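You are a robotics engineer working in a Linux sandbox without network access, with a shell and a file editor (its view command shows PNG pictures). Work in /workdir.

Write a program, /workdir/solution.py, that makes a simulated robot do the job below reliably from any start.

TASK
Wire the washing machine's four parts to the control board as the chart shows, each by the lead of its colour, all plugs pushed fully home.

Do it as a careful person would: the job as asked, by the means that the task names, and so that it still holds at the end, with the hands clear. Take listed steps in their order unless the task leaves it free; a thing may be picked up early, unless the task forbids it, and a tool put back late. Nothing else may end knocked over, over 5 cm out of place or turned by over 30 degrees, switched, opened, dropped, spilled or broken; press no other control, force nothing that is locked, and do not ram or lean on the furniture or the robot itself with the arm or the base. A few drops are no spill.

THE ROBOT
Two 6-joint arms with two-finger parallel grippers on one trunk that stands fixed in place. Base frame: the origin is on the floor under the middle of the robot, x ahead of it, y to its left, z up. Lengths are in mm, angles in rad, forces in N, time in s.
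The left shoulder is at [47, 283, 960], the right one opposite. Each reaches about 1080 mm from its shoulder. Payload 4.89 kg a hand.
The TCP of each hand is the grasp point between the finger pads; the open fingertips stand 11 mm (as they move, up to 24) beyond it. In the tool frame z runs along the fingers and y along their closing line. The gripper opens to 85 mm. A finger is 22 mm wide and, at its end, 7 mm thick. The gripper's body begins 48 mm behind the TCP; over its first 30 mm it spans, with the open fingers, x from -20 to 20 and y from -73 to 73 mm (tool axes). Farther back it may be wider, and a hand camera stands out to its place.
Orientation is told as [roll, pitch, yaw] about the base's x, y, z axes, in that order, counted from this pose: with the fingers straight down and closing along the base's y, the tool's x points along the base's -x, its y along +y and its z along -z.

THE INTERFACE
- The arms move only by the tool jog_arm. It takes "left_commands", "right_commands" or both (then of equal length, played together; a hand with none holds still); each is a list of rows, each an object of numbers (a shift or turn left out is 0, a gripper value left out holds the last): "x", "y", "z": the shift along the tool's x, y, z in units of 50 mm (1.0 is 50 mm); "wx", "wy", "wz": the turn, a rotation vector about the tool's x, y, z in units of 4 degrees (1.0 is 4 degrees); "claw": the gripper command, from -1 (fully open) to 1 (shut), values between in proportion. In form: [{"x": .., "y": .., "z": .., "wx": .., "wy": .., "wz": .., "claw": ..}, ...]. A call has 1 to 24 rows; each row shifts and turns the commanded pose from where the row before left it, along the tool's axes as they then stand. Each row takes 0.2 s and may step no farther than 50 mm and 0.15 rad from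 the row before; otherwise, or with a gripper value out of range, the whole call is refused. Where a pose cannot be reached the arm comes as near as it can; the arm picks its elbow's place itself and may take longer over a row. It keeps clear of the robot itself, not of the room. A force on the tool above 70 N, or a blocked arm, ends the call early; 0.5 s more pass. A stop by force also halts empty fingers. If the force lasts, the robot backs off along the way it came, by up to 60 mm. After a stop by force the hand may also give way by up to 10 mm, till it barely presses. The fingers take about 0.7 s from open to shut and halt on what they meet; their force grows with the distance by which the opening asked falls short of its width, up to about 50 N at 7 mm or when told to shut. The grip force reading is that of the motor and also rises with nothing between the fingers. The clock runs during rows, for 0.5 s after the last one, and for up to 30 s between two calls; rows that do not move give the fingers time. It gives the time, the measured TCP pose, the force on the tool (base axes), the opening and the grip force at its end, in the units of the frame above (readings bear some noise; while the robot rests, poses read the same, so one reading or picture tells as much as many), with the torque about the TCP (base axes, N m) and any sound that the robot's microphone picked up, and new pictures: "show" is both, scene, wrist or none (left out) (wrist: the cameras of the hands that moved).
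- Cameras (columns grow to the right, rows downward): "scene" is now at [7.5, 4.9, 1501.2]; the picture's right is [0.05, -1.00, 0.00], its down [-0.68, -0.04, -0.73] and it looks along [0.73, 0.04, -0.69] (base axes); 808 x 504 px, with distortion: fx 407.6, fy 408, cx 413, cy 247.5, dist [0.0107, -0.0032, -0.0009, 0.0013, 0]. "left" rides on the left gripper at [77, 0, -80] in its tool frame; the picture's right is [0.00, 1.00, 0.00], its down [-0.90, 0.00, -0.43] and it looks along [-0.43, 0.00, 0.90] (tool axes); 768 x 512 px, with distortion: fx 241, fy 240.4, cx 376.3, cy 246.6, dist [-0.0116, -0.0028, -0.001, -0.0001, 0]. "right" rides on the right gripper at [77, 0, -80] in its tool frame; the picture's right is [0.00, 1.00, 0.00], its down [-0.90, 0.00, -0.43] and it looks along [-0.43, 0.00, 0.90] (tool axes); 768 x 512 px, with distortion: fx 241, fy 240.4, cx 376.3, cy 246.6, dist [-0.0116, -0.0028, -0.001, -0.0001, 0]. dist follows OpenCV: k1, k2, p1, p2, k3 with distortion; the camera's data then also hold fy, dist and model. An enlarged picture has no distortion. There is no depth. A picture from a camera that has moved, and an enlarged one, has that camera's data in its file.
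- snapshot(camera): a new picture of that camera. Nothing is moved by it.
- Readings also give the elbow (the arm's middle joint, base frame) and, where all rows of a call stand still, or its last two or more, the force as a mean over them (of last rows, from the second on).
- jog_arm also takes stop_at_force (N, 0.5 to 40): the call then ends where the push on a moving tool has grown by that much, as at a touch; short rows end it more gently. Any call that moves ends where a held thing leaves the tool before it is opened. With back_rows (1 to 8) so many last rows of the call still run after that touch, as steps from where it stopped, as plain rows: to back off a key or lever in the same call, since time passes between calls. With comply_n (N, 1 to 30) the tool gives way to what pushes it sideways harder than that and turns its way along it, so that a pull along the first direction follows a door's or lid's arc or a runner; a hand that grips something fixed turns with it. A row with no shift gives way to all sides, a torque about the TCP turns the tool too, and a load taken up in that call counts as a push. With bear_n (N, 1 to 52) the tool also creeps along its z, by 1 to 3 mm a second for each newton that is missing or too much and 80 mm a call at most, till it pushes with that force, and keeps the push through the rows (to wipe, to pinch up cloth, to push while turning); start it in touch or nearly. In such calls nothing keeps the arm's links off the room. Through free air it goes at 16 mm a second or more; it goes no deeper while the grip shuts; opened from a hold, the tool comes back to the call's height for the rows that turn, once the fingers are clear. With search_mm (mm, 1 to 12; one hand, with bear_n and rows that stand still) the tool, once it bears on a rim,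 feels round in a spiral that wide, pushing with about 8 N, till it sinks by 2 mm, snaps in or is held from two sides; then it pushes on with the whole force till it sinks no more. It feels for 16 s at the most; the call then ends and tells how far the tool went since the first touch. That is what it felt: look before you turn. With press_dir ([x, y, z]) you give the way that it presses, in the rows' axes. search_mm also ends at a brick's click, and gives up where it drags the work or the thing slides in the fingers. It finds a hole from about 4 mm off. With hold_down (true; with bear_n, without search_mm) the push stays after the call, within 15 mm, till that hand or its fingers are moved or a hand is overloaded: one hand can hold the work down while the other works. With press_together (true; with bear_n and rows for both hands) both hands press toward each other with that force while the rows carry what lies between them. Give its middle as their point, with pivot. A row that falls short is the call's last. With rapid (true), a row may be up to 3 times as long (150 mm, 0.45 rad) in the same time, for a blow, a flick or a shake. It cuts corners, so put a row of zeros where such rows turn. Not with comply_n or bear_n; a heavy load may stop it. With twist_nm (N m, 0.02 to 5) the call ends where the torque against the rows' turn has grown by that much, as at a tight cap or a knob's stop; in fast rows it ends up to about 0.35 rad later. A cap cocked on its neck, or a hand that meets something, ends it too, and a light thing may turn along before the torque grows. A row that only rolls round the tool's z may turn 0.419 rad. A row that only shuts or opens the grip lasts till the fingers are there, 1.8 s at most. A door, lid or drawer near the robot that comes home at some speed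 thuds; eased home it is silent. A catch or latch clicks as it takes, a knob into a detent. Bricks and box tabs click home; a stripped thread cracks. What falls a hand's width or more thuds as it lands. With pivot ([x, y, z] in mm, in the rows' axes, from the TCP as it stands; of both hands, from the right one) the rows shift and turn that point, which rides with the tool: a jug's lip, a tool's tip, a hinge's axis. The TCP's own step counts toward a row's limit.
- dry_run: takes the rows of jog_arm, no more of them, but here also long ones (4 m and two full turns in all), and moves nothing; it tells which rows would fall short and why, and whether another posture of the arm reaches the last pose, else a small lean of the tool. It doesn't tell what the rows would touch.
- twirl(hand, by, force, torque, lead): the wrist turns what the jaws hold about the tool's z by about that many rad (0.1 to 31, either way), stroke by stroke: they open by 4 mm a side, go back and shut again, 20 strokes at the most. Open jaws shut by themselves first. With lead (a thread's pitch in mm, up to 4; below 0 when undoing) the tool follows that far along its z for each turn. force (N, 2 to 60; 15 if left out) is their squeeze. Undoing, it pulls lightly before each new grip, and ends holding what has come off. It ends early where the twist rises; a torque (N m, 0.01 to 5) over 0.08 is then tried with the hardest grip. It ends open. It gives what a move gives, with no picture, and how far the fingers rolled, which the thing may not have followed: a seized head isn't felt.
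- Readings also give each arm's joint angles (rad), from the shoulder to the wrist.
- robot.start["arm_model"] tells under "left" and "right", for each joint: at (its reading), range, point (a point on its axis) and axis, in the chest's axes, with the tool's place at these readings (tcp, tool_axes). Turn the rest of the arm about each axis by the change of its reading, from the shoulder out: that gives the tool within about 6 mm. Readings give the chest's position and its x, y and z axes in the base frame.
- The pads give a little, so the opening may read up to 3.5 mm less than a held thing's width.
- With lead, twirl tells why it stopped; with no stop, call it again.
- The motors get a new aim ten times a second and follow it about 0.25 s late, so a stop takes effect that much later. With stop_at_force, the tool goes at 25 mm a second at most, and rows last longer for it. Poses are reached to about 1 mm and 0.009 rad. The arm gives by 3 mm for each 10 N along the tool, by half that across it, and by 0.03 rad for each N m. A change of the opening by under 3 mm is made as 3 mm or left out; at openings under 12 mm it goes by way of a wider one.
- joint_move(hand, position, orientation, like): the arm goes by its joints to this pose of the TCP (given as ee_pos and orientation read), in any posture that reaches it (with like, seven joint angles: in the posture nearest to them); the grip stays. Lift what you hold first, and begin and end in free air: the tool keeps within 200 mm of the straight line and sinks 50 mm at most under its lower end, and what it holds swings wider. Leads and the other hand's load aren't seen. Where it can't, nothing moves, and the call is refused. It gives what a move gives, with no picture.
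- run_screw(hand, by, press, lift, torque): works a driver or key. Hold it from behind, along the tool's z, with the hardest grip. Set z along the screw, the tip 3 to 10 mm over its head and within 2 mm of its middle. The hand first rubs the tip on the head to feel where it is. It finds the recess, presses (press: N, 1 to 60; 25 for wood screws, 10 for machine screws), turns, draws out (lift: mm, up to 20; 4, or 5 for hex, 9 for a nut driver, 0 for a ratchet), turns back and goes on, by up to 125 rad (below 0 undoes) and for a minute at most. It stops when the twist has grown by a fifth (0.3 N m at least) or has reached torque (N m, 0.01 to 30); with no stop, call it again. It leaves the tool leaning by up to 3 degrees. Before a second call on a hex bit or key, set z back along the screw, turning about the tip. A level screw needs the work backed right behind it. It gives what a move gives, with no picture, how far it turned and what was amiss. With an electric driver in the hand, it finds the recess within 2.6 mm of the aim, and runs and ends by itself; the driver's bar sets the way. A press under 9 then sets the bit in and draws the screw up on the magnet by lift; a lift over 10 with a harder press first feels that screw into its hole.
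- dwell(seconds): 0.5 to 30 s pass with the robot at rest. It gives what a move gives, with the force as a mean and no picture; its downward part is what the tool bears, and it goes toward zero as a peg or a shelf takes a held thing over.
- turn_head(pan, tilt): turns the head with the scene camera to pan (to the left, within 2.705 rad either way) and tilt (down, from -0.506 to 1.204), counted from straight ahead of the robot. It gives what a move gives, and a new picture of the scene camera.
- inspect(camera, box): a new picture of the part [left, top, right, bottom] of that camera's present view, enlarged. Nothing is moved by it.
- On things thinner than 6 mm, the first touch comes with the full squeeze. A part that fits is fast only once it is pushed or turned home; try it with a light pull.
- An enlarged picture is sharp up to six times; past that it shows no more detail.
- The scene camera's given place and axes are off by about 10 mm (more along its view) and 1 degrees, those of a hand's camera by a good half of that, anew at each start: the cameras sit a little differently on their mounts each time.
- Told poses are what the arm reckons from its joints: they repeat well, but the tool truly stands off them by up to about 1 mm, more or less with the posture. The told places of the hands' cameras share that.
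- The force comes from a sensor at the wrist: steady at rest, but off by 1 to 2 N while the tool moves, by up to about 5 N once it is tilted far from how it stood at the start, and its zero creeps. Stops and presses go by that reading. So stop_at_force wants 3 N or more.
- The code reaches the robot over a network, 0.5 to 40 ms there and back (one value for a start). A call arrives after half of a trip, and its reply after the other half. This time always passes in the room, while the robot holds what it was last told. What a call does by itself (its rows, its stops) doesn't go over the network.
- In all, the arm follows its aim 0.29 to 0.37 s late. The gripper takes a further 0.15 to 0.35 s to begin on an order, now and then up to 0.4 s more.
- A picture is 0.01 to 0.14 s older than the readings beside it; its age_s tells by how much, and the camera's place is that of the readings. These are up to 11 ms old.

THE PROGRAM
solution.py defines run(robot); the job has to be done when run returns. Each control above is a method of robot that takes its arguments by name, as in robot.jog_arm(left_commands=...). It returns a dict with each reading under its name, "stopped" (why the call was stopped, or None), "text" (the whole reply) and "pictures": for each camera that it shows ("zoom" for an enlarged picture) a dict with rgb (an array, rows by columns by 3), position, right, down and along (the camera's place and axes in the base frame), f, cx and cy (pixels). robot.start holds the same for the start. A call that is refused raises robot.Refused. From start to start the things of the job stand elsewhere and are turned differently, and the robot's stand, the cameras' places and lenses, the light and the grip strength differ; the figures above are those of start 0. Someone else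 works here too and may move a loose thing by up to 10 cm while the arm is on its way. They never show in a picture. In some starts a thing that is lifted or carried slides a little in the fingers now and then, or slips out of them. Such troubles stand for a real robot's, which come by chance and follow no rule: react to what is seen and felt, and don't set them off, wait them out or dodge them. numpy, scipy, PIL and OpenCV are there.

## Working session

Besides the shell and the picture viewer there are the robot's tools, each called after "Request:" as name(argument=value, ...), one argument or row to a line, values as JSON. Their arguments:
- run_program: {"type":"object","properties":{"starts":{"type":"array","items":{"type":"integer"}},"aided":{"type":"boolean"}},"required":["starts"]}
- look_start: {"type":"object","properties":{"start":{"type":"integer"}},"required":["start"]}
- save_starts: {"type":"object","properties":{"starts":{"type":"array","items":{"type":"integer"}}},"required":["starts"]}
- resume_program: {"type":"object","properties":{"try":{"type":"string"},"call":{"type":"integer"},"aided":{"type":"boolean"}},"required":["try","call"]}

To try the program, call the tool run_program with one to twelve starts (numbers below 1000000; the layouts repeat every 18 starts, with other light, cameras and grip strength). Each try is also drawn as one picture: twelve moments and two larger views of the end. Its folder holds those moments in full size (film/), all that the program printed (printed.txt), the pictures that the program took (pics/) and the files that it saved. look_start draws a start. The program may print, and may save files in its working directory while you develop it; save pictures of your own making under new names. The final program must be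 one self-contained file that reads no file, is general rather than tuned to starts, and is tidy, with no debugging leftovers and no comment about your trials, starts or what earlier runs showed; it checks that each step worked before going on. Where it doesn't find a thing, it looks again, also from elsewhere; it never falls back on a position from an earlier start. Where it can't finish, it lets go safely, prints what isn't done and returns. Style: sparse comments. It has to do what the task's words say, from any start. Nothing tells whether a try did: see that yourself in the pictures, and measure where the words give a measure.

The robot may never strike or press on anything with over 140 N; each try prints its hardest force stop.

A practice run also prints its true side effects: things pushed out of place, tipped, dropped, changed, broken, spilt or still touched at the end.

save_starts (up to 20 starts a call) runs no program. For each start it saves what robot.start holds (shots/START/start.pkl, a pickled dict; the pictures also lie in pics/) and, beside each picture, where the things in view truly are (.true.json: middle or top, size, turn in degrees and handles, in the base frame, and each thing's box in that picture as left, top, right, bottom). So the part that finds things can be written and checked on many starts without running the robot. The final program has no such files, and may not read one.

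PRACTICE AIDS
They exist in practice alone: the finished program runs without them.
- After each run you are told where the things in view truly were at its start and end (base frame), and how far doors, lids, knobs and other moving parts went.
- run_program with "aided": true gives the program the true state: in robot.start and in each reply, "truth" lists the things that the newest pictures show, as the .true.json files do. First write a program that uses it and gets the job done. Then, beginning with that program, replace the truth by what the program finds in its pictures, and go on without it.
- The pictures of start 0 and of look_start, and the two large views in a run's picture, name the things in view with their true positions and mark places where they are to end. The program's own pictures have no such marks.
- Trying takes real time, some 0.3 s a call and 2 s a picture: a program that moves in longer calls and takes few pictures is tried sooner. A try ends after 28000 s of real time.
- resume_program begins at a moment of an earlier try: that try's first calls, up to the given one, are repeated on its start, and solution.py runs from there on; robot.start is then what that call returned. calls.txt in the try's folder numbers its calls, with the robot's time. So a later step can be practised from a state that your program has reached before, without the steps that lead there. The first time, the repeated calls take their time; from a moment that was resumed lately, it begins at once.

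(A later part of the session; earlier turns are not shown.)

```bash
cd /workdir && cat src/a_geom.py src/b_vision.py
```

```text
"""Wires a washing machine's four parts to the control board, as the chart on the table shows.

The plugs lie flat and the sockets face up, so each plug is gripped with the hand leaning over its
cable, tipped nose down and pushed home with the hand leaning the other way.
Lengths are in mm, angles in rad, forces in N.
"""
import collections
import itertools
import math

import cv2
import numpy as np
from scipy.optimize import least_squares, linear_sum_assignment
from scipy.spatial import cKDTree
from scipy.spatial.transform import Rotation

X, Y, Z = np.eye(3)
DEG = math.pi / 180

# Plug axes: toward the nose, across the wide side, across the thin side; origin in the body's middle.
BODY = np.array([12.0, 9.0, 7.5])
EDGE_RADIUS = 1.5
NOSE = np.array([23.2, 5.9, 4.05])
NOSE_END = np.array([25.0, 5.3, 2.0])
NOSE_TIP = NOSE_END[0]
NOSE_LENGTH = NOSE_TIP - BODY[0]

# From plug to plug: a lead lying on the table, and one that stands up from a socket.
LEAD_LENGTH = 348.0
LEAD_SPAN = 278.0

# Panel axes: away from the robot, along the row of sockets, up; origin amid the sockets' tops.
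SOCKET_ROW = np.array([275.0, 170.0, 72.0, 24.0, -24.0, -72.0, -170.0, -270.0])
BOARD_SOCKETS = (2, 3, 4, 5)
PART_SOCKETS = (0, 1, 6, 7)
SOCKET_OVER_TABLE = 47.0
SOCKET_OVER_PANEL = 35.0
BENCH_HEIGHT = 750.0
PANEL_FRONT = -47.0
PANEL_END = 336.0

# A plug is carried with its middle this high over the table, and waits this far before its socket.
CARRY_HEIGHT = 80.0
GATE = -95.0
# Held this high, a lead hangs free.
HOIST_HEIGHT = 380.0

FINGER_TIP = 23.5
FINGER_HALF_WIDTH = 11.0

# Hue range in degrees and least saturation.
COLOURS = {"red": (-25, 17, 0.5), "yellow": (39, 72, 0.52), "green": (95, 165, 0.33), "blue": (205, 245, 0.4)}


class Trouble(Exception):
    """A step didn't work out."""


def unit(v):
    return v / np.linalg.norm(v)


def wrap(angle):
    return (angle + math.pi) % (2 * math.pi) - math.pi


def turned(rotvec):
    return Rotation.from_rotvec(rotvec).as_matrix()


def rotvec_of(matrix):
    return Rotation.from_matrix(matrix).as_rotvec()


def level(angle):
    return np.array([math.cos(angle), math.sin(angle), 0.0])


def bearing(v):
    return math.atan2(v[1], v[0])


def angle_about(axis, a, b):
    return math.atan2(axis @ np.cross(a, b), a @ b - (a @ axis) * (b @ axis))


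def tool_axes(heading, tilt):
    """Hand with its camera on the side `heading`; a positive tilt swings the fingers to that side."""
    x = level(heading) * math.cos(tilt) + Z * math.sin(tilt)
    z = level(heading) * math.sin(tilt) - Z * math.cos(tilt)
    return np.column_stack([x, np.cross(z, x), z])


def heading_of(axes):
    return math.atan2(axes[0, 1], -axes[1, 1])


class Pose:
    """A place and three axes (the columns of R)."""

    def __init__(self, p, R):
        self.p, self.R = np.asarray(p, float), np.asarray(R, float)

    def __matmul__(self, other):
        return Pose(self.at(other.p), self.R @ other.R)

    def at(self, local):
        return self.p + np.asarray(local, float) @ self.R.T

    def local(self, point):
        return (np.asarray(point, float) - self.p) @ self.R

    def inverse(self):
        return Pose(-self.p @ self.R, self.R.T)

    def shifted(self, by):
        return Pose(self.p + by, self.R)


def grid(a, b):
    return np.stack(np.broadcast_arrays(a[:, None], b[None, :], 0.0), -1)


def span(half, step):
    return np.arange(-half, half + step / 2, step)


class View:
    """A picture with its camera. `mount` corrects the told camera pose, `balance` the colour cast."""

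    def __init__(self, picture, mount=np.zeros(6), balance=np.ones(3)):
        self.rgb, self.balance = picture["rgb"], balance
        u, _, vt = np.linalg.svd(np.array([picture["right"], picture["down"], picture["along"]], float).T)
        self.told = Pose(picture["position"], u @ vt)
        self.focal = np.array([picture["f"], picture.get("fy", picture["f"])])
        self.centre = np.array([picture["cx"], picture["cy"]])
        self.dist = np.array(picture.get("dist", np.zeros(5)), float)
        self.size = np.array(self.rgb.shape[1::-1])
        self.remount(mount)

    def remount(self, mount):
        self.pose = self.told @ Pose(mount[:3], turned(mount[3:]))
        return self

    def _distort(self, n):
        k1, k2, p1, p2, k3 = self.dist
        x, y = n[..., 0], n[..., 1]
        r = np.minimum(x * x + y * y, 5.0)
        gain = 1 + r * (k1 + r * (k2 + r * k3))
        return np.stack([x * gain + 2 * p1 * x * y + p2 * (r + 2 * x * x),
                         y * gain + p1 * (r + 2 * y * y) + 2 * p2 * x * y], -1)

    def project(self, points):
        c = self.pose.local(points)
        n = np.clip(c[..., :2] / np.maximum(c[..., 2:], 1e-3), -5, 5)
        return self._distort(n) * self.focal + self.centre

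    def sees(self, points):
        pixel = self.project(points)
        return ((pixel >= 0) & (pixel <= self.size - 1)).all(-1)

    def ray(self, pixel):
        seen = (np.asarray(pixel, float) - self.centre) / self.focal
        n = seen.copy()
        for _ in range(6):
            n += seen - self._distort(n)
        return unit(self.pose.R @ np.append(n, 1.0))

    def colours(self):
        return (self.rgb * self.balance).astype(np.float32)

    def sample(self, points):
        pixel = self.project(points).astype(np.float32)
        return cv2.remap(self.colours(), pixel[..., 0], pixel[..., 1], cv2.INTER_LINEAR)


def colour_mask(image, colour):
    low, high, saturation = COLOURS[colour]
    hue, sat, value = cv2.split(cv2.cvtColor(image, cv2.COLOR_RGB2HSV))
    return (((hue - low) % 360 < high - low) & (sat > saturation) & (sat * value > 7)).astype(np.uint8)


def disc(radius):
    size = 2 * max(1, round(radius)) + 1
    return cv2.getStructuringElement(cv2.MORPH_ELLIPSE, (size, size))


def hole_match(view, frame, half_u, half_v, step, blur):
    """How much each place of the frame's plane looks like a socket's black hole in its white top."""
    u, v = span(10, step), span(12, step)
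    hole = np.outer(np.clip((6.5 - abs(u)) / step + 0.5, 0, 1), np.clip((4.7 - abs(v)) / step + 0.5, 0, 1))
    template = cv2.GaussianBlur((1 - hole).astype(np.float32), (0, 0), blur / step)
    image = view.sample(frame.at(grid(span(half_u + 10, step), span(half_v + 12, step)))).mean(-1)
    return cv2.matchTemplate(image, template, cv2.TM_CCOEFF_NORMED)


def find_hole(view, frame, reach):
    """The pixel of the hole near the frame's origin, or None."""
    step = 0.25
    if not view.sees(frame.p):
        return None
    match = hole_match(view, frame, reach, reach, step, 0.6)
    i, j = np.unravel_index(match.argmax(), match.shape)
    if match[i, j] < 0.88 or not (0 < i < len(match) - 1 and 0 < j < len(match) - 1):
        return None
    peak = [k + (m[0] - m[2]) / (2 * (m[0] + m[2] - 2 * m[1]))
            for k, m in ((i, match[i - 1:i + 2, j]), (j, match[i, j - 1:j + 2]))]
    return view.project(frame.at([peak[0] * step - reach, peak[1] * step - reach, 0]))


def find_socket_row(view, frame, half_u, half_v, yaw_range, scale_range, blur):
    """The panel's frame from the pattern of its holes; their spacing gives the height."""
    match = np.maximum(hole_match(view, frame, half_u, half_v, 1.0, blur), 0) ** 4
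    match = cv2.resize(cv2.dilate(match, np.ones((3, 5), np.uint8)), None, fx=0.5, fy=0.5, interpolation=cv2.INTER_AREA)
    pad, (rows, cols) = 180, match.shape
    padded = np.pad(match, pad)
    best = (0,)
    for yaw, scale in itertools.product(span(yaw_range, 0.6 * DEG), 1 + span(scale_range, 0.01)):
        shifts = pad + np.rint(np.outer(SOCKET_ROW * scale / 2, level(yaw + math.pi / 2)[:2])).astype(int)
        total = sum(padded[i:i + rows, j:j + cols] for i, j in shifts)
        i, j = np.unravel_index(total.argmax(), total.shape)
        if total[i, j] > best[0]:
            best = (total[i, j], yaw, scale, frame.at([2 * i + 0.5 - half_u, 2 * j + 0.5 - half_v, 0]))
    if best[0] < 3:
        return None
    _, yaw, scale, middle = best
    return Pose(view.pose.p + (middle - view.pose.p) / scale, turned(Z * yaw) @ frame.R)


def along_sight(view, point, normal, through):
    """Where the line of sight to a point meets a plane."""
    sight = point - view.pose.p
    return view.pose.p + sight * ((through - view.pose.p) @ normal) / (sight @ normal)


def ray_miss(view, pixel, point):
    """By how much a pixel's ray misses a point, across the picture."""
    ray, offset = view.ray(pixel), point - view.pose.p
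    return (offset - ray * (offset @ ray)) @ view.pose.R[:, :2]


def mount_prior(mount):
    return np.r_[mount[:3] * 0.05, mount[3:] * 25]


def chart_text(brightness, region):
    """The white writing in one of the chart's black fields, upright and cropped."""
    outline = cv2.convexHull(cv2.findNonZero(region))[:, 0].astype(np.float32)
    corners = outline[[np.argmax(outline @ d) for d in ((-1, -1), (1, -1), (1, 1), (-1, 1))]]
    width, height = 160, 80
    warp = cv2.getPerspectiveTransform(corners, np.float32([[0, 0], [width, 0], [width, height], [0, height]]))
    field = cv2.warpPerspective(brightness, warp, (width, height))[5:-5, 4:-4]
    ink = cv2.findNonZero((field > (field.min() + field.max()) / 2).astype(np.uint8))
    x, y, w, h = cv2.boundingRect(ink)
    return field[y:y + h, x:x + w]


def read_chart(view):
    """For each colour whose bar joins two black fields: the writing at the bar's left and right."""
    image = cv2.GaussianBlur(view.colours(), (0, 0), 0.7)
    brightness = image.max(-1)
    dark = (brightness < 0.33 * np.percentile(brightness, 95)).astype(np.uint8)
    fields = cv2.connectedComponents(dark)[1]
    rows = {}
    for colour in COLOURS:
        count, labels, stats, _ = cv2.connectedComponentsWithStats(colour_mask(image, colour) & (1 - dark))
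        for k in sorted(range(1, count), key=lambda k: -stats[k, cv2.CC_STAT_AREA])[:6]:
            ys, xs = np.nonzero(labels == k)
            length = np.ptp(xs)
            if length < 40 or not 0.03 < len(xs) / length ** 2 < 0.15:
                continue
            line = np.polyfit(xs, ys, 1)
            ends = []
            for end, way in ((xs.min(), -1), (xs.max(), 1)):
                x = np.rint(end + way * np.linspace(1, 0.08 * length, 8))
                hit = fields[np.clip(np.rint(np.polyval(line, x)), 0, len(dark) - 1).astype(int),
                             np.clip(x, 0, dark.shape[1] - 1).astype(int)]
                region = (fields == np.bincount(hit[hit > 0], minlength=1).argmax()).astype(np.uint8)
                if hit.any() and 0.04 < region.sum() / length ** 2 < 0.3:
                    ends.append(chart_text(brightness, region))
            if len(ends) == 2:
                rows[colour] = ends
                break
    return rows


def text_likeness(text, label):
    """How well writing from the chart fits a label, which is sampled at 3 pixels a mm."""
    best = -1.0
    for height, width in itertools.product(range(15, 40, 2), range(16, 112, 2)):
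        if 0.5 < (width / height) / (text.shape[1] / text.shape[0]) < 1.7:
            template = cv2.resize(text, (width, height), interpolation=cv2.INTER_AREA)
            template = cv2.copyMakeBorder(template, 3, 3, 5, 5, cv2.BORDER_CONSTANT, value=float(text.min()))
            best = max(best, cv2.matchTemplate(-label, template, cv2.TM_CCOEFF_NORMED).max())
    return best


class Patch:
    """The part of a picture around a point, laid on a plane square to the line of sight."""

    def __init__(self, view, centre, half, step):
        self.eye, self.half, self.step = view.pose.p, half, step
        self.range = np.linalg.norm(centre - self.eye)
        z = unit(centre - self.eye)
        x = unit(np.cross(view.pose.R[:, 1], z))
        self.plane = Pose(centre, np.column_stack([x, np.cross(z, x), z]))
        self.image = view.sample(self.plane.at(grid(span(half, step), span(half, step))))

    def pixels(self, points):
        c = (points - self.eye) @ self.plane.R
        return (c[..., :2] * self.range / c[..., 2:] + self.half) / self.step

    def nearest(self, pixels):
        return np.moveaxis(np.clip(np.rint(pixels), 0, len(self.image) - 1).astype(int), -1, 0)


class Silhouette(Patch):
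    """The outline of one colour: rough, but it draws a fit in from far off."""

    scales, tolerance, sees_nose = (4, 3, 2, 2, 1.5, 1.5, 1, 1, 1, 1, 1), 1.2, False

    def __init__(self, view, centre, colour, half=45.0, step=0.3):
        super().__init__(view, centre, half, step)
        mask = cv2.morphologyEx(colour_mask(cv2.GaussianBlur(self.image, (0, 0), 0.8), colour), cv2.MORPH_CLOSE, disc(0.6 / step))
        mask = cv2.morphologyEx(mask, cv2.MORPH_OPEN, disc(0.6 / step))
        outside, inside = (np.minimum(cv2.distanceTransform(m, cv2.DIST_L2, 5), 500) for m in (1 - mask, mask))
        self.distance = cv2.GaussianBlur(np.where(mask, 0.5 - inside, outside - 0.5) * step, (0, 0), 1.0)
        self.slope = np.dstack(np.gradient(self.distance, step)) @ self.plane.R[:, :2].T

    def thick_spots(self):
        """Rays through the middles of patches that are too thick to be cable, the nearest first."""
        count, _, _, middles = cv2.connectedComponentsWithStats((self.distance < -4.8).astype(np.uint8))
        spots = sorted((m[::-1] * self.step - self.half for m in middles[1:count]), key=np.linalg.norm)
        return [unit(self.plane.at([u, v, 0]) - self.eye) for u, v in spots]

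    def misses(self, points, normals):
        i, j = self.nearest(self.pixels(points))
        return self.distance[i, j], self.slope[i, j], abs(self.distance[i, j]), 1.0


class Edges(Patch):
    """Straight edges of any colour, sorted by their direction: exact, but only from near by."""

    scales, tolerance, sees_nose = (1.5, 1.5, 1, 1, 0.7, 0.7, 0.5, 0.5, 0.35, 0.35, 0.25, 0.25, 0.25), 0.35, True
    DIRECTIONS = 12

    def __init__(self, view, centre, half=36.0):
        super().__init__(view, centre, half, max(0.14, np.linalg.norm(centre - view.pose.p) / view.focal[0]))
        shades = np.log(self.image + 15)
        places = np.indices(shades.shape[:2]).transpose(1, 2, 0).astype(np.float32)
        taps = grid(span(10, 1), span(10, 1))
        self.closest = []
        for k in range(self.DIRECTIONS):
            normal = level(k * math.pi / self.DIRECTIONS)
            across, along = taps @ normal, taps @ np.cross(Z, normal)
            kernel = across * np.exp(-(across / 1.6) ** 2 - (along / 6) ** 2)
            contrast = np.linalg.norm(cv2.filter2D(shades, -1, 2 * kernel / abs(kernel).sum()), axis=-1)
            before, after = (cv2.remap(contrast, (places + way * normal[:2])[..., ::-1].astype(np.float32), None,
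                                       cv2.INTER_LINEAR, borderMode=cv2.BORDER_REPLICATE) for way in (-1, 1))
            faint = 4 * np.median(contrast) + 0.01
            crest = (contrast > np.maximum(before, after)) & (contrast > faint)
            crest[0, 0] = True
            shift = (after - before) / np.maximum(4 * contrast - 2 * before - 2 * after, 1e-6)
            edges = np.dstack([places + shift[..., None] * normal[:2], contrast / (contrast + 0.08)])[crest]
            labels = cv2.distanceTransformWithLabels(np.uint8(~crest), cv2.DIST_L2, 5, labelType=cv2.DIST_LABEL_PIXEL)[1]
            self.closest.append(edges[labels - 1])
        self.closest = np.array(self.closest, np.float32)

    def misses(self, points, normals):
        pixels, flat = self.pixels(points), normals @ self.plane.R[:, :2]
        direction = np.rint(np.arctan2(flat[..., 1], flat[..., 0]) * self.DIRECTIONS / math.pi).astype(int)
        edge = self.closest[(direction % self.DIRECTIONS, *self.nearest(pixels))]
        offset = (pixels - edge[..., :2]) * self.step
        return (offset * flat).sum(-1), normals, np.linalg.norm(offset, axis=-1), edge[..., 2]


def plug_edges():
    """Points along the plug's edges, the normals of the two faces at each, its radius and its part."""
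    core, rows = BODY - EDGE_RADIUS, []
    for (i, j, k), a, b in itertools.product(((0, 1, 2), (1, 0, 2), (2, 0, 1)), (-1, 1), (-1, 1)):
        first, second = np.eye(3)[j] * a, np.eye(3)[k] * b
        rows += [(core * (np.eye(3)[i] * t + first + second), first, second, EDGE_RADIUS, "body")
                 for t in np.linspace(-0.85, 0.85, 6)]
    for s in (-1, 1):
        bevel = unit(np.array([NOSE[2] - NOSE_END[2], 0, s * (NOSE_END[0] - NOSE[0])]))
        rows += [([x, y, s * NOSE[2]], Y * np.sign(y), Z * s, 0, "nose") for x in (14.5, 18, 21.5) for y in (-NOSE[1], NOSE[1])]
        rows += [([NOSE[0], y, s * NOSE[2]], Z * s, bevel, 0, "nose") for y in (-4, 0, 4)]
        rows += [([NOSE_END[0], y, s * NOSE_END[2]], bevel, X, 0, "nose") for y in (-3, 3)]
        rows += [([NOSE_END[0], s * NOSE_END[1], z], Y * s, X, 0, "nose") for z in (-1, 1)]
        rows += [([x, 0, 0], Y, Z, s * radius, "sleeve") for x, radius in ((-15, 3.5), (-17, 3.18), (-19, 2.85))]
    return [np.array(column) for column in zip(*rows)]


EDGE_POINTS, FACE_A, FACE_B, EDGE_RADII, EDGE_PARTS = plug_edges()
PLUG_BOXES = ((0.6 - BODY, BODY - 0.6), ([0, 0.2 - NOSE[1], 0.2 - NOSE[2]], NOSE - 0.2), ([-30, -1.9, -1.9], [0, 1.9, 1.9]))


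def visible_edges(patch, p, R):
    """For many plug poses, in the plug's axes: the edges' points, their normals across the sight, their weights."""
    sight = np.einsum("nij,ni->nj", R, patch.eye - p)[:, None] - EDGE_POINTS + 1e-6
    sight /= np.linalg.norm(sight, axis=-1, keepdims=True)
    a, b = (sight * FACE_A).sum(-1), (sight * FACE_B).sum(-1)
    normals = (FACE_B * a[..., None] - FACE_A * b[..., None]) * np.sign(a)[..., None]
    normals /= np.linalg.norm(normals, axis=-1, keepdims=True)
    points = EDGE_POINTS + normals * EDGE_RADII[:, None]
    shown = np.where(EDGE_PARTS == "body", a * b < 0, (np.maximum(a, b) > 0) & patch.sees_nose) | (EDGE_PARTS == "sleeve")
    for low, high in PLUG_BOXES:
        near, far = (low - points) / sight, (high - points) / sight
        shown &= np.maximum(np.minimum(near, far).max(-1), 0) > np.maximum(near, far).min(-1)
    return points, normals, shown * np.minimum(np.hypot(a, b), 1)


def fit_plug(patches, guesses, slack, axes=np.eye(3), trust=1.0):
    """Fits the plug's edges from each guess; returns the poses with the share of edge that fits, the best first.

    `slack` is how far a pose may stray from its guess, along and about `axes`. Each of several
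    pictures may also be a little out of place.
    """
    p, R = np.array([g.p for g in guesses]), np.array([g.R for g in guesses])
    play = np.full(3 * len(patches), 0.4 if len(patches) > 1 else 0.01)
    basis = np.kron(np.eye(2 + len(patches)), axes)
    stiffness = basis @ np.diag((0.3 / np.r_[slack, play]) ** 2) @ basis.T
    damping = np.diag(np.r_[1, 1, 1, 100, 100, 100, 10 + 0 * play]) * 0.02
    strayed = np.zeros((len(p), len(basis)))
    for count, scale in enumerate(patches[0].scales):
        if count % 2 == 0:
            models = [visible_edges(patch, p, R) for patch in patches]
        normal = stiffness + damping * scale ** 2 + 0 * strayed[..., None]
        slope, share = strayed @ stiffness, 0
        for k, (patch, (points, normals, shown)) in enumerate(zip(patches, models)):
            columns = np.r_[0:6, 6 + 3 * k:9 + 3 * k]
            arms, shown = points @ R.transpose(0, 2, 1), shown * trust
            error, gradient, distance, strength = patch.misses((p + strayed[:, columns[6:]])[:, None] + arms,
                                                               normals @ R.transpose(0, 2, 1))
            jacobian = np.concatenate([gradient, np.cross(arms, gradient), gradient], -1)
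            weighted = (jacobian * (shown * strength / (1 + (distance / scale) ** 2) ** 2)[..., None]).transpose(0, 2, 1)
            normal[:, columns[:, None], columns] += weighted @ jacobian
            slope[:, columns] += (weighted @ error[..., None])[..., 0]
            share += (shown * strength * np.exp(-(distance / patch.tolerance) ** 2)).sum(1) / np.maximum(shown.sum(1), 15)
        change = -np.linalg.solve(normal, slope[..., None])[..., 0]
        strayed += change
        p, R = p + change[:, :3], turned(change[:, 3:6]) @ R
    share = share / len(patches) - 0.015 * (strayed[:, 6:] ** 2).sum(1)
    return [(Pose(p[k], R[k]), share[k]) for k in np.argsort(-share)]


def plug_axes(yaw, pitch, roll):
    return Rotation.from_euler("xyz", [roll, -pitch, yaw]).as_matrix()


def closest_point(eyes, rays):
    across = [np.eye(3) - np.outer(r, r) for r in rays]
    point = np.linalg.solve(sum(across) + 1e-9 * np.eye(3), sum(a @ e for a, e in zip(across, eyes)))
    return point, max(np.linalg.norm(a @ (point - e)) for a, e in zip(across, eyes))


def jittered(fits, by):
    return [pose.shifted(pose.R @ step) for pose, _ in fits for step in np.vstack([np.zeros(3), by * np.eye(3), -by * np.eye(3)])]


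def fit_loose_plug(views, middle, colour, table):
    """A plug's pose near `middle` and the share of its edges that fit; it most likely lies flat."""
    outlines, edges = [Silhouette(view, middle, colour) for view in views], [Edges(view, middle) for view in views]
    yaws, flat, free = np.arange(0, 360, 20) * DEG, [30, 30, 0.5, 0.01, 0.01, 1], [30, 30, 30, 1, 1, 1]
    guesses = [Pose([*middle[:2], table + height], plug_axes(yaw, 0, roll))
               for yaw in yaws for roll, height in ((0, BODY[2]), (90 * DEG, BODY[1]))]
    rough = [pose.shifted(way) for pose, _ in fit_plug(outlines, guesses, flat)[:8] for way in (0, X, -X, Y, -Y)]
    lying = fit_plug(edges, rough, flat)[0]
    guesses = [Pose(middle, plug_axes(yaw, pitch * DEG, roll * DEG))
               for yaw in yaws for pitch in (-70, -35, 0, 35, 70) for roll in (0, 45, 90, 135)]
    propped = fit_plug(edges, jittered(fit_plug(outlines, guesses, free)[:30] + [lying], 1.0), free)[0]
    return propped if propped[1] > lying[1] + 0.05 else lying


def locate_plug(views, near, colour, table, plausible):
    """The pose and fit of a loose plug seen in several views, at a place that is `plausible`."""
    rough = [Silhouette(view, near, colour, 70.0, 0.4) for view in views]
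    best, tried = (None, 0.0), []
    for pair in itertools.combinations(rough, 2):
        for rays in itertools.product(*(s.thick_spots()[:3] for s in pair)):
            middle, miss = closest_point([s.eye for s in pair], rays)
            if miss < 5 and best[1] < 0.5 and plausible(middle) and all(np.linalg.norm(middle - place) > 15 for place in tried):
                tried.append(middle)
                best = max(best, fit_loose_plug(views, middle, colour, table), key=lambda fit: fit[1])
    return best


def find_crossings(masks):
    """The upper colour, the lower colour and the pixel wherever one lead cuts another's outline in two."""
    found, widened = [], {colour: cv2.dilate(mask, disc(2)) > 0 for colour, mask in masks.items()}
    for lower, mask in masks.items():
        count, labels, stats, _ = cv2.connectedComponentsWithStats(mask)
        pieces = [np.argwhere(labels == k) for k in range(1, count) if stats[k, cv2.CC_STAT_AREA] > 30]
        for a, b in itertools.combinations(pieces, 2):
            gaps, nearest = cKDTree(b).query(a)
            bridge = np.rint(np.linspace(a[gaps.argmin()], b[nearest[gaps.argmin()]], 20)).astype(int)
            for upper in sorted(set(masks) - {lower}):
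                hidden = bridge[widened[upper][tuple(bridge.T)]]
                if gaps.min() < 65 and len(hidden) > 7:
                    found.append((upper, lower, tuple(hidden[len(hidden) // 2])))
    return found
```

```bash
cd /workdir && cat src/c_arm.py src/d_cell.py
```

```text
class Linkage:
    """Inverse kinematics of one arm, in the posture that it starts in."""

    def __init__(self, start, name):
        model, joints = start["arm_model"][name], [0, 1, 3, 4, 5, 6]
        chest = Pose(start["chest position"], np.array(start["chest axes"]).T)
        self.rest, self.limits = np.array(model["at"])[joints], np.array(model["range"])[joints]
        points = chest.at(np.array(model["point"])[joints])
        axes = [unit(chest.R @ model["axis"][j]) for j in joints]
        tool = chest @ Pose(model["tcp"], np.array(model["tool_axes"]).T)
        wrist = tool.p + tool.R[:, 2] * ((points[4] - tool.p) @ tool.R[:, 2])
        self.base, self.hand_length = points[0], np.linalg.norm(tool.p - wrist)
        self.offset, self.knuckle = (wrist - self.base) @ axes[1], (wrist - points[3]) @ axes[4]
        self.upper, self.fore = (np.linalg.norm(np.cross(points[k + 1] - points[k], axes[1])) for k in (1, 2))
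        self.branch = np.sign(axes[4] @ np.cross(axes[1], tool.R[:, 2]))
        self.signs = np.sign([axes[0] @ Z, 1, axes[2] @ axes[1], axes[3] @ axes[1], 1, axes[5] @ tool.R[:, 2]])
        self.rest_angles = self._angles(tool)[0]

    def _angles(self, pose):
        x, _, z = pose.R.T
        wrist = pose.p - z * self.hand_length
        out = wrist - self.base
        swing = bearing(out) - math.asin(np.clip(self.offset / math.hypot(out[0], out[1]), -1, 1))
        ahead, pivot = level(swing), level(swing + math.pi / 2)
        bend_axis = self.branch * unit(np.cross(pivot, z))
        knuckle = wrist - bend_axis * self.knuckle
        forward, up = (knuckle - self.base) @ ahead, knuckle[2] - self.base[2]
        length = math.hypot(forward, up)
        elbow = math.acos(np.clip((length ** 2 - self.upper ** 2 - self.fore ** 2) / (2 * self.upper * self.fore), -1, 1))
        shoulder = math.atan2(forward, up) - math.atan2(self.fore * math.sin(elbow), self.upper + self.fore * math.cos(elbow))
        angles = [swing, shoulder, elbow, angle_about(pivot, Z, bend_axis) - shoulder - elbow,
                  angle_about(bend_axis, pivot, z), angle_about(z, bend_axis, x)]
        return np.array(angles), self.upper + self.fore - length, np.array([wrist, knuckle, knuckle - pivot * self.offset])

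    def solve(self, pose):
        """Joint angles, spare reach (below 0 where the pose can't be had) and the wrist's three housings."""
        angles, spare, housings = self._angles(pose)
        middle = self.limits.mean(1)
        joints = middle + wrap(self.rest + self.signs * (angles - self.rest_angles) - middle)
        if (abs(joints - middle) > np.ptp(self.limits, axis=1) / 2 - 0.04).any() or abs(math.sin(joints[4])) < 0.3:
            spare = -1.0
        return joints, spare, housings


def hand_spheres(opening):
    """The hand as spheres (x, y, z, radius) in the tool's axes."""
    spheres = [(0, 0, -100, 42), (0, 0, -135, 42), (83, 0, -90, 19), (55, 0, -105, 10), (0, 0, -62, 20)]
    spheres += [(-48, y, z, 10) for y in (-10, 10) for z in (-88, -118)]
    for side in (-1, 1):
        gap = opening / 2
        spheres += [(x, side * (gap + 3.5), z, 3.5) for x in (-7.5, 7.5) for z in (FINGER_TIP - 3.5, 13, 6, -1, -8)]
        spheres += [(x, side * (gap + 9), z, 4) for x in (-4, 4) for z in (6, -2)]
        spheres += [(0, side * (gap + 12), -18, 13), (0, side * (gap + 21), -38, 17), (0, side * (gap / 4 + 43.5), -62, 20)]
    return np.array(spheres, float)


def fingertip_corners(tool):
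    """The two corners of the fingers' ends, midway between the fingers, the lower one first."""
    corners = tool.at([[side * FINGER_HALF_WIDTH, 0, FINGER_TIP] for side in (-1, 1)])
    return corners[np.argsort(corners[:, 2])]


def spin_between(a, b):
    return wrap(heading_of(b) - heading_of(a))


def between(a, b, spin, step, angle):
    """Poses from a to b, turning by `spin` about the vertical on the way."""
    rest = rotvec_of(turned(-Z * spin) @ b.R @ a.R.T)
    count = max(1, math.ceil(max(np.linalg.norm(b.p - a.p) / step, math.hypot(spin, np.linalg.norm(rest)) / angle)))
    return [Pose(a.p + (b.p - a.p) * t, turned(Z * spin * t) @ turned(rest * t) @ a.R) for t in np.arange(1, count + 1) / count]


def line(a, b, step):
    return between(a, b, spin_between(a.R, b.R), step, 0.09)


def through(corners, step):
    return [pose for a, b in zip(corners, corners[1:]) for pose in line(a, b, step)]


class Arm:
    """Moves one arm and keeps track of its commanded pose."""

    def __init__(self, robot, name):
        self.robot, self.name, self.reply = robot, name, robot.start
        self.side = 1 if name == "left" else -1
        self.linkage = Linkage(robot.start, name)
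        self.aim, self.heard_snap = self.pose, False

    @property
    def pose(self):
        R = Rotation.from_euler("xyz", self.reply[f"{self.name}_orientation"]).as_matrix()
        return Pose(self.reply[f"{self.name}_ee_pos"], R @ tool_axes(math.pi, 0))

    @property
    def opening(self):
        return self.reply[f"{self.name}_opening"]

    @property
    def holds_plug(self):
        return 2 * BODY[2] - 2 < self.opening < 2 * BODY[1] + 2

    def send(self, rows, **options):
        self.reply = self.robot.jog_arm(**{f"{self.name}_commands": rows}, **options)
        self.heard_snap |= any(line.startswith("heard") and ("snap" in line or "click" in line)
                               for line in self.reply["text"].splitlines())
        if self.reply["stopped"]:
            self.aim = self.pose
        return not self.reply["stopped"]

    def follow(self, poses, **options):
        """Goes through the poses, one to a row; False if the arm was stopped."""
        for first in range(0, len(poses), 24):
            rows = []
            for pose in poses[first:first + 24]:
                step = self.aim.inverse() @ pose
                values = np.r_[step.p / 50, rotvec_of(step.R) / (4 * DEG)]
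                rows.append(dict(zip(("x", "y", "z", "wx", "wy", "wz"), map(float, values))))
                self.aim = pose
            if not self.send(rows, **options):
                return False
        return True

    def travel(self, poses, **options):
        """Follows poses through free air and comes to rest; further steps count from where the tool then is."""
        went = self.follow(poses + poses[-1:] * 2, **options)
        self.aim = self.pose
        return went

    def press_down(self, force, rows=5, **options):
        self.send([{}] * rows, bear_n=force, press_dir=[float(v) for v in self.aim.R.T @ -Z], **options)
        self.aim = self.pose

    def open_to(self, opening):
        self.send([{"claw": float(1 - opening / 42.5)}])

    def shut(self):
        self.open_to(0)
        return self.opening


class Cell:
    """The robot's cameras, and what they have shown of the panel and the chart."""

    def __init__(self, robot):
        self.robot = robot
        self.arms = [Arm(robot, "left"), Arm(robot, "right")]
        self.lenses = {name: View(picture) for name, picture in robot.start["pictures"].items()}
        self.brackets = {arm.name: arm.pose.inverse() @ self.lenses[arm.name].told for arm in self.arms}
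        self.mounts = {name: np.zeros(6) for name in self.lenses}
        self.balances = {name: np.ones(3) for name in self.lenses}
        self.panel = self.holes = None
        self.table_edge = -900.0
        self.plugged = {}

    @property
    def table(self):
        return self.panel.p[2] - SOCKET_OVER_TABLE

    @property
    def cruise(self):
        """A height at which the hand passes over everything; plugged leads arch up high."""
        return (BENCH_HEIGHT if self.panel is None else self.table) + (225 if self.plugged else 160)

    def socket(self, index):
        return Pose(self.holes[index], self.panel.R)

    def snapshot(self, camera):
        return View(self.robot.snapshot(camera=camera)["pictures"][camera], self.mounts[camera], self.balances[camera])

    def zoom(self, camera, points, margin):
        """An enlarged picture that holds the points with `margin` mm around them."""
        lens = self.lenses[camera]
        for arm in self.arms:
            if arm.name == camera:
                lens.told = arm.pose @ self.brackets[camera]
        around = np.reshape(points, (-1, 1, 3)) + margin * np.vstack([np.eye(3), -np.eye(3)])
        pixels = lens.remount(self.mounts[camera]).project(around.reshape(-1, 3))
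        low, high = pixels.min(0), pixels.max(0)
        size = lens.size * np.clip(((high - low) / lens.size).max(), 1 / 6, 0.95)
        corner = np.clip((low + high - size) / 2, 0, lens.size - size)
        reply = self.robot.inspect(camera=camera, box=[int(v) for v in (*corner, *(corner + size))])
        return View(reply["pictures"]["zoom"], self.mounts[camera], self.balances[camera])

    def obstacles(self):
        """Boxes (u0, u1, v0, v1, top) in the panel's axes: table, panel, board, parts, chart, sockets, plugs."""
        boxes = [(self.table_edge, 900, -1500, 1500, -SOCKET_OVER_TABLE),
                 (PANEL_FRONT, 122, -PANEL_END, PANEL_END, -SOCKET_OVER_PANEL),
                 (-23, 105, -96, 96, -22), (65, 105, -96, 96, 2), (135, 900, -1500, 1500, 330)]
        for k, v in enumerate(SOCKET_ROW):
            boxes.append((-12, 12, v - 15, v + 15, 0))
            if k in PART_SOCKETS:
                boxes.append((14, 115, v - 38, v + 38, 2))
            if k in self.plugged:
                boxes += [(-9, 9, v - 7.5, v + 7.5, 25), (-4, 4, v - 4, v + 4, 36)]
        return np.array(boxes, float)

    def clearance(self, centres, radii):
        if self.panel is None:
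            return (centres[:, 2] - radii).min() - BENCH_HEIGHT - 2 * SOCKET_OVER_TABLE
        u, v, z = self.panel.local(centres).T[..., None]
        u0, u1, v0, v1, top = self.obstacles().T
        gaps = np.stack([np.maximum(u0 - u, u - u1), np.maximum(v0 - v, v - v1), z - top])
        return (np.linalg.norm(np.maximum(gaps, 0), axis=0).min(1) - radii).min()

    def spare_reach(self, arm, pose, spheres, margin):
        """The arm's spare reach at a pose; below 0 where it can't get there or comes too near to something."""
        _, spare, housings = arm.linkage.solve(pose)
        if spare < 0 or self.clearance(np.vstack([pose.at(spheres[:, :3]), housings]), np.r_[spheres[:, 3], 62, 62, 62]) < margin:
            return -1.0
        return spare

    def passable(self, arm, poses, spheres, margin):
        joints = np.array([arm.linkage.solve(pose)[0] for pose in poses])
        return abs(np.diff(joints, axis=0)).max() < 1 and all(self.spare_reach(arm, p, spheres, margin) > 2 for p in poses[1:])

    def leg(self, arm, a, b, margin):
        """A straight stretch that the empty hand can follow, turning either way round, or None."""
        short = spin_between(a.R, b.R)
        for spin in (short, short - math.copysign(2 * math.pi, short)):
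            poses = between(a, b, spin, 36.0, 0.13)
            if self.passable(arm, [a] + poses, hand_spheres(arm.opening), margin):
                return poses
        return None

    def route(self, arm, goal):
        """Poses that lead the empty hand up, across and down to the goal, or None."""
        def stations(pose):
            for pull, upright in itertools.product((0, 60, 140), (False, True)):
                place = np.r_[pose.p[:2] + pull * unit(arm.linkage.base[:2] - pose.p[:2]), max(self.cruise, pose.p[2])]
                yield Pose(place, tool_axes(heading_of(pose.R), 0) if upright else pose.R)

        ups = enumerate(self.leg(arm, arm.aim, station, -3) for station in stations(arm.aim))
        downs = enumerate((station, self.leg(arm, station, goal, 0)) for station in stations(goal))
        for (_, up), (_, (station, down)) in sorted(itertools.product(ups, downs), key=lambda pair: pair[0][0] + pair[1][0]):
            across = up and down and self.leg(arm, up[-1], station, 8)
            if across:
                return up + across + down
        return None

    def fly(self, arm, goal, beyond=None):
        poses = self.route(arm, goal)
        if poses is None or not arm.travel(poses + (line(goal, beyond, 15.0) if beyond else [])):
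            raise Trouble(f"the {arm.name} hand can't get to {np.round(goal.p)}")

    def park(self, arm):
        place = Pose([500, arm.side * 520, BENCH_HEIGHT + 250], tool_axes(math.pi, 0))
        if np.linalg.norm(arm.aim.p - place.p) > 10:
            self.fly(arm, place)

    def use(self, arm):
        """Gets the other arm out of the way."""
        self.park(self.arms[arm.side > 0])

    def within_reach(self, arm, pose):
        """The pose, drawn toward the shoulder as far as need be."""
        for _ in range(40):
            if arm.linkage.solve(pose)[1] > 20:
                break
            pose = pose.shifted(np.r_[10 * unit(arm.linkage.base[:2] - pose.p[:2]), 0])
        return pose

    def even_out_colours(self, camera, view):
        """Takes the colour cast from the grey table in front of the panel."""
        spots = self.panel.at(grid(np.arange(-150, -60, 3.0), span(300, 3.0)) - Z * SOCKET_OVER_TABLE)
        grey = np.median(view.sample(spots)[view.sees(spots)], axis=0) / view.balance
        self.balances[camera] = grey.mean() / grey

    def find_panel(self):
        bench = Pose([850, 0, BENCH_HEIGHT + SOCKET_OVER_TABLE], np.eye(3))
        for pan, tilt in ((None, None), (0.0, 0.75), (0.3, 0.75), (-0.3, 0.75)):
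            if pan is not None:
                self.lenses["scene"] = View(self.robot.turn_head(pan=pan, tilt=tilt)["pictures"]["scene"])
            view = self.zoom("scene", [bench.at([u, v, 0]) for u in (-150, 150) for v in (-450, 450)], 30)
            row = find_socket_row(view, bench, 250, 620, 18 * DEG, 0.09, 1.2)
            if row is not None:
                self.panel = Pose(along_sight(view, row.p, Z, bench.p), row.R)
                return
        raise Trouble("the panel isn't in sight")

    def adjust(self, sightings):
        """Fits the holes' places and the hand cameras' mounts to all sightings of the holes."""
        names = [arm.name for arm in self.arms]

        def errors(x):
            holes, mounts = x[12:].reshape(-1, 3), dict(zip(names, x[:12].reshape(2, 6)))
            misses = [ray_miss(view.remount(mounts[name]), pixel, holes[k]) for name, view, k, pixel in sightings]
            offsets = holes - holes.mean(0)
            row = (offsets - np.outer(SOCKET_ROW - SOCKET_ROW.mean(), level(bearing(SOCKET_ROW @ offsets)))).ravel()
            return np.concatenate(misses + [mount_prior(m) for m in mounts.values()] + [row])

        x = least_squares(errors, np.concatenate([self.mounts[n] for n in names] + [self.holes.ravel()]), loss="soft_l1").x
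        self.mounts.update(zip(names, x[:12].reshape(2, 6)))
        self.holes = x[12:].reshape(-1, 3)
        along = level(bearing(SOCKET_ROW @ (self.holes - self.holes.mean(0))))
        self.panel = Pose(self.holes.mean(0) - along * SOCKET_ROW.mean(), np.column_stack([np.cross(along, Z), along, Z]))

    def survey(self):
        """Looks at the holes from all round with both hands; returns the pictures of the labels."""
        sightings, labels = [], {}
        for arm in self.arms:
            s, seen = arm.side, 0
            for u, v, up, heading, tilt in ((-30, 110, 150, 180, 0), (0, 60, 110, 90, -30), (-20, 200, 110, 90, 25),
                                            (-30, 190, 100, 180, -25), (-10, 130, 110, 270, 0), (-30, 130, 105, 180, 5)):
                axes = self.panel.R @ tool_axes(s * heading * DEG, tilt * DEG)
                self.fly(arm, self.within_reach(arm, Pose(self.panel.at([u, s * v, up]), axes)))
                view = self.snapshot(arm.name)
                if self.holes is None:
                    found = find_socket_row(view, self.panel, 90, 380, 5 * DEG, 0.24, 0.8)
                    found = found and (find_socket_row(view, found, 30, 330, 2 * DEG, 0.06, 0.8) or found)
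                    if found is None:
                        continue
                    self.panel, self.holes = found, found.at(np.outer(SOCKET_ROW, Y))
                pixels = {k: find_hole(view, self.socket(k), 14) for k in range(len(SOCKET_ROW))}
                new = [(arm.name, view, k, pixel) for k, pixel in pixels.items() if pixel is not None]
                if not seen and new:
                    self.even_out_colours(arm.name, view)
                sightings += new
                seen += len(new)
                if len(sightings) >= 4:
                    self.adjust(sightings)
            if seen < 10:
                raise Trouble(f"the {arm.name} camera doesn't show the sockets")
            for pair in ((0, 1), (2, 3)) if s > 0 else ((4, 5), (6, 7)):
                spots = {k: self.socket(k).shifted(self.panel.R @ [-33, 0, -SOCKET_OVER_PANEL]) for k in pair}
                view = self.zoom(arm.name, [spot.p for spot in spots.values()], 30)
                for k, spot in spots.items():
                    labels[k] = view.sample(spot.at(-grid(span(10, 1 / 3), span(22, 1 / 3)))).max(-1)
            self.park(arm)
        return labels

    def align_scene_camera(self):
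        view = self.zoom("scene", self.holes, 60)
        self.even_out_colours("scene", view)
        row = find_socket_row(view, self.panel, 70, 360, 4 * DEG, 0.09, 1.2)
        if row is None:
            raise Trouble("the head camera doesn't show the sockets")
        pixels = view.project(row.at(np.outer(SOCKET_ROW, Y)))
        for _ in range(2):
            def errors(mount):
                misses = [ray_miss(view.remount(mount), p, hole) for p, hole in zip(pixels, self.holes)]
                return np.concatenate(misses + [mount_prior(mount)])

            self.mounts["scene"] = least_squares(errors, self.mounts["scene"], loss="soft_l1").x
            view.remount(self.mounts["scene"])
            exact = [find_hole(view, self.socket(k), 6) for k in range(len(SOCKET_ROW))]
            pixels = [p if e is None else e for p, e in zip(pixels, exact)]

    def find_table_edge(self):
        """Notes how far the table reaches toward the robot, from where its top gives way to its darker side."""
        us = np.arange(-400, -100, 1.0)
        places = self.panel.at(grid(us, span(300, 3.0)) - Z * SOCKET_OVER_TABLE)
        shades = np.median(self.zoom("scene", places[::299, ::200], 10).sample(places).mean(-1), axis=1)
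        steps = abs(np.gradient(cv2.GaussianBlur(shades[:, None], (0, 0), 2)[:, 0]))
        self.table_edge = us[np.nonzero(steps > 0.6 * steps.max())[0][-1]] - 2

    def read_wiring(self, labels):
        """For each colour, its socket on the board and its part's socket."""
        for middle, half in ((0, 300), (120, 250), (-120, 250), (0, 480)):
            corners = [self.panel.at([u, middle + v, z]) for u, z in ((150, -30), (330, 240)) for v in (-half, half)]
            rows = read_chart(self.zoom("scene", corners, 0))
            if len(rows) < len(COLOURS):
                continue
            columns = []
            for side, sockets in enumerate((BOARD_SOCKETS, PART_SOCKETS)):
                likeness = np.array([[text_likeness(rows[c][side], labels[k]) for k in sockets] for c in COLOURS])
                order = linear_sum_assignment(-likeness)
                if likeness[order].mean() > 0.6:
                    columns.append([sockets[k] for k in order[1]])
            if len(columns) == 2:
                return dict(zip(COLOURS, zip(*columns)))
        raise Trouble("the chart can't be read")
```

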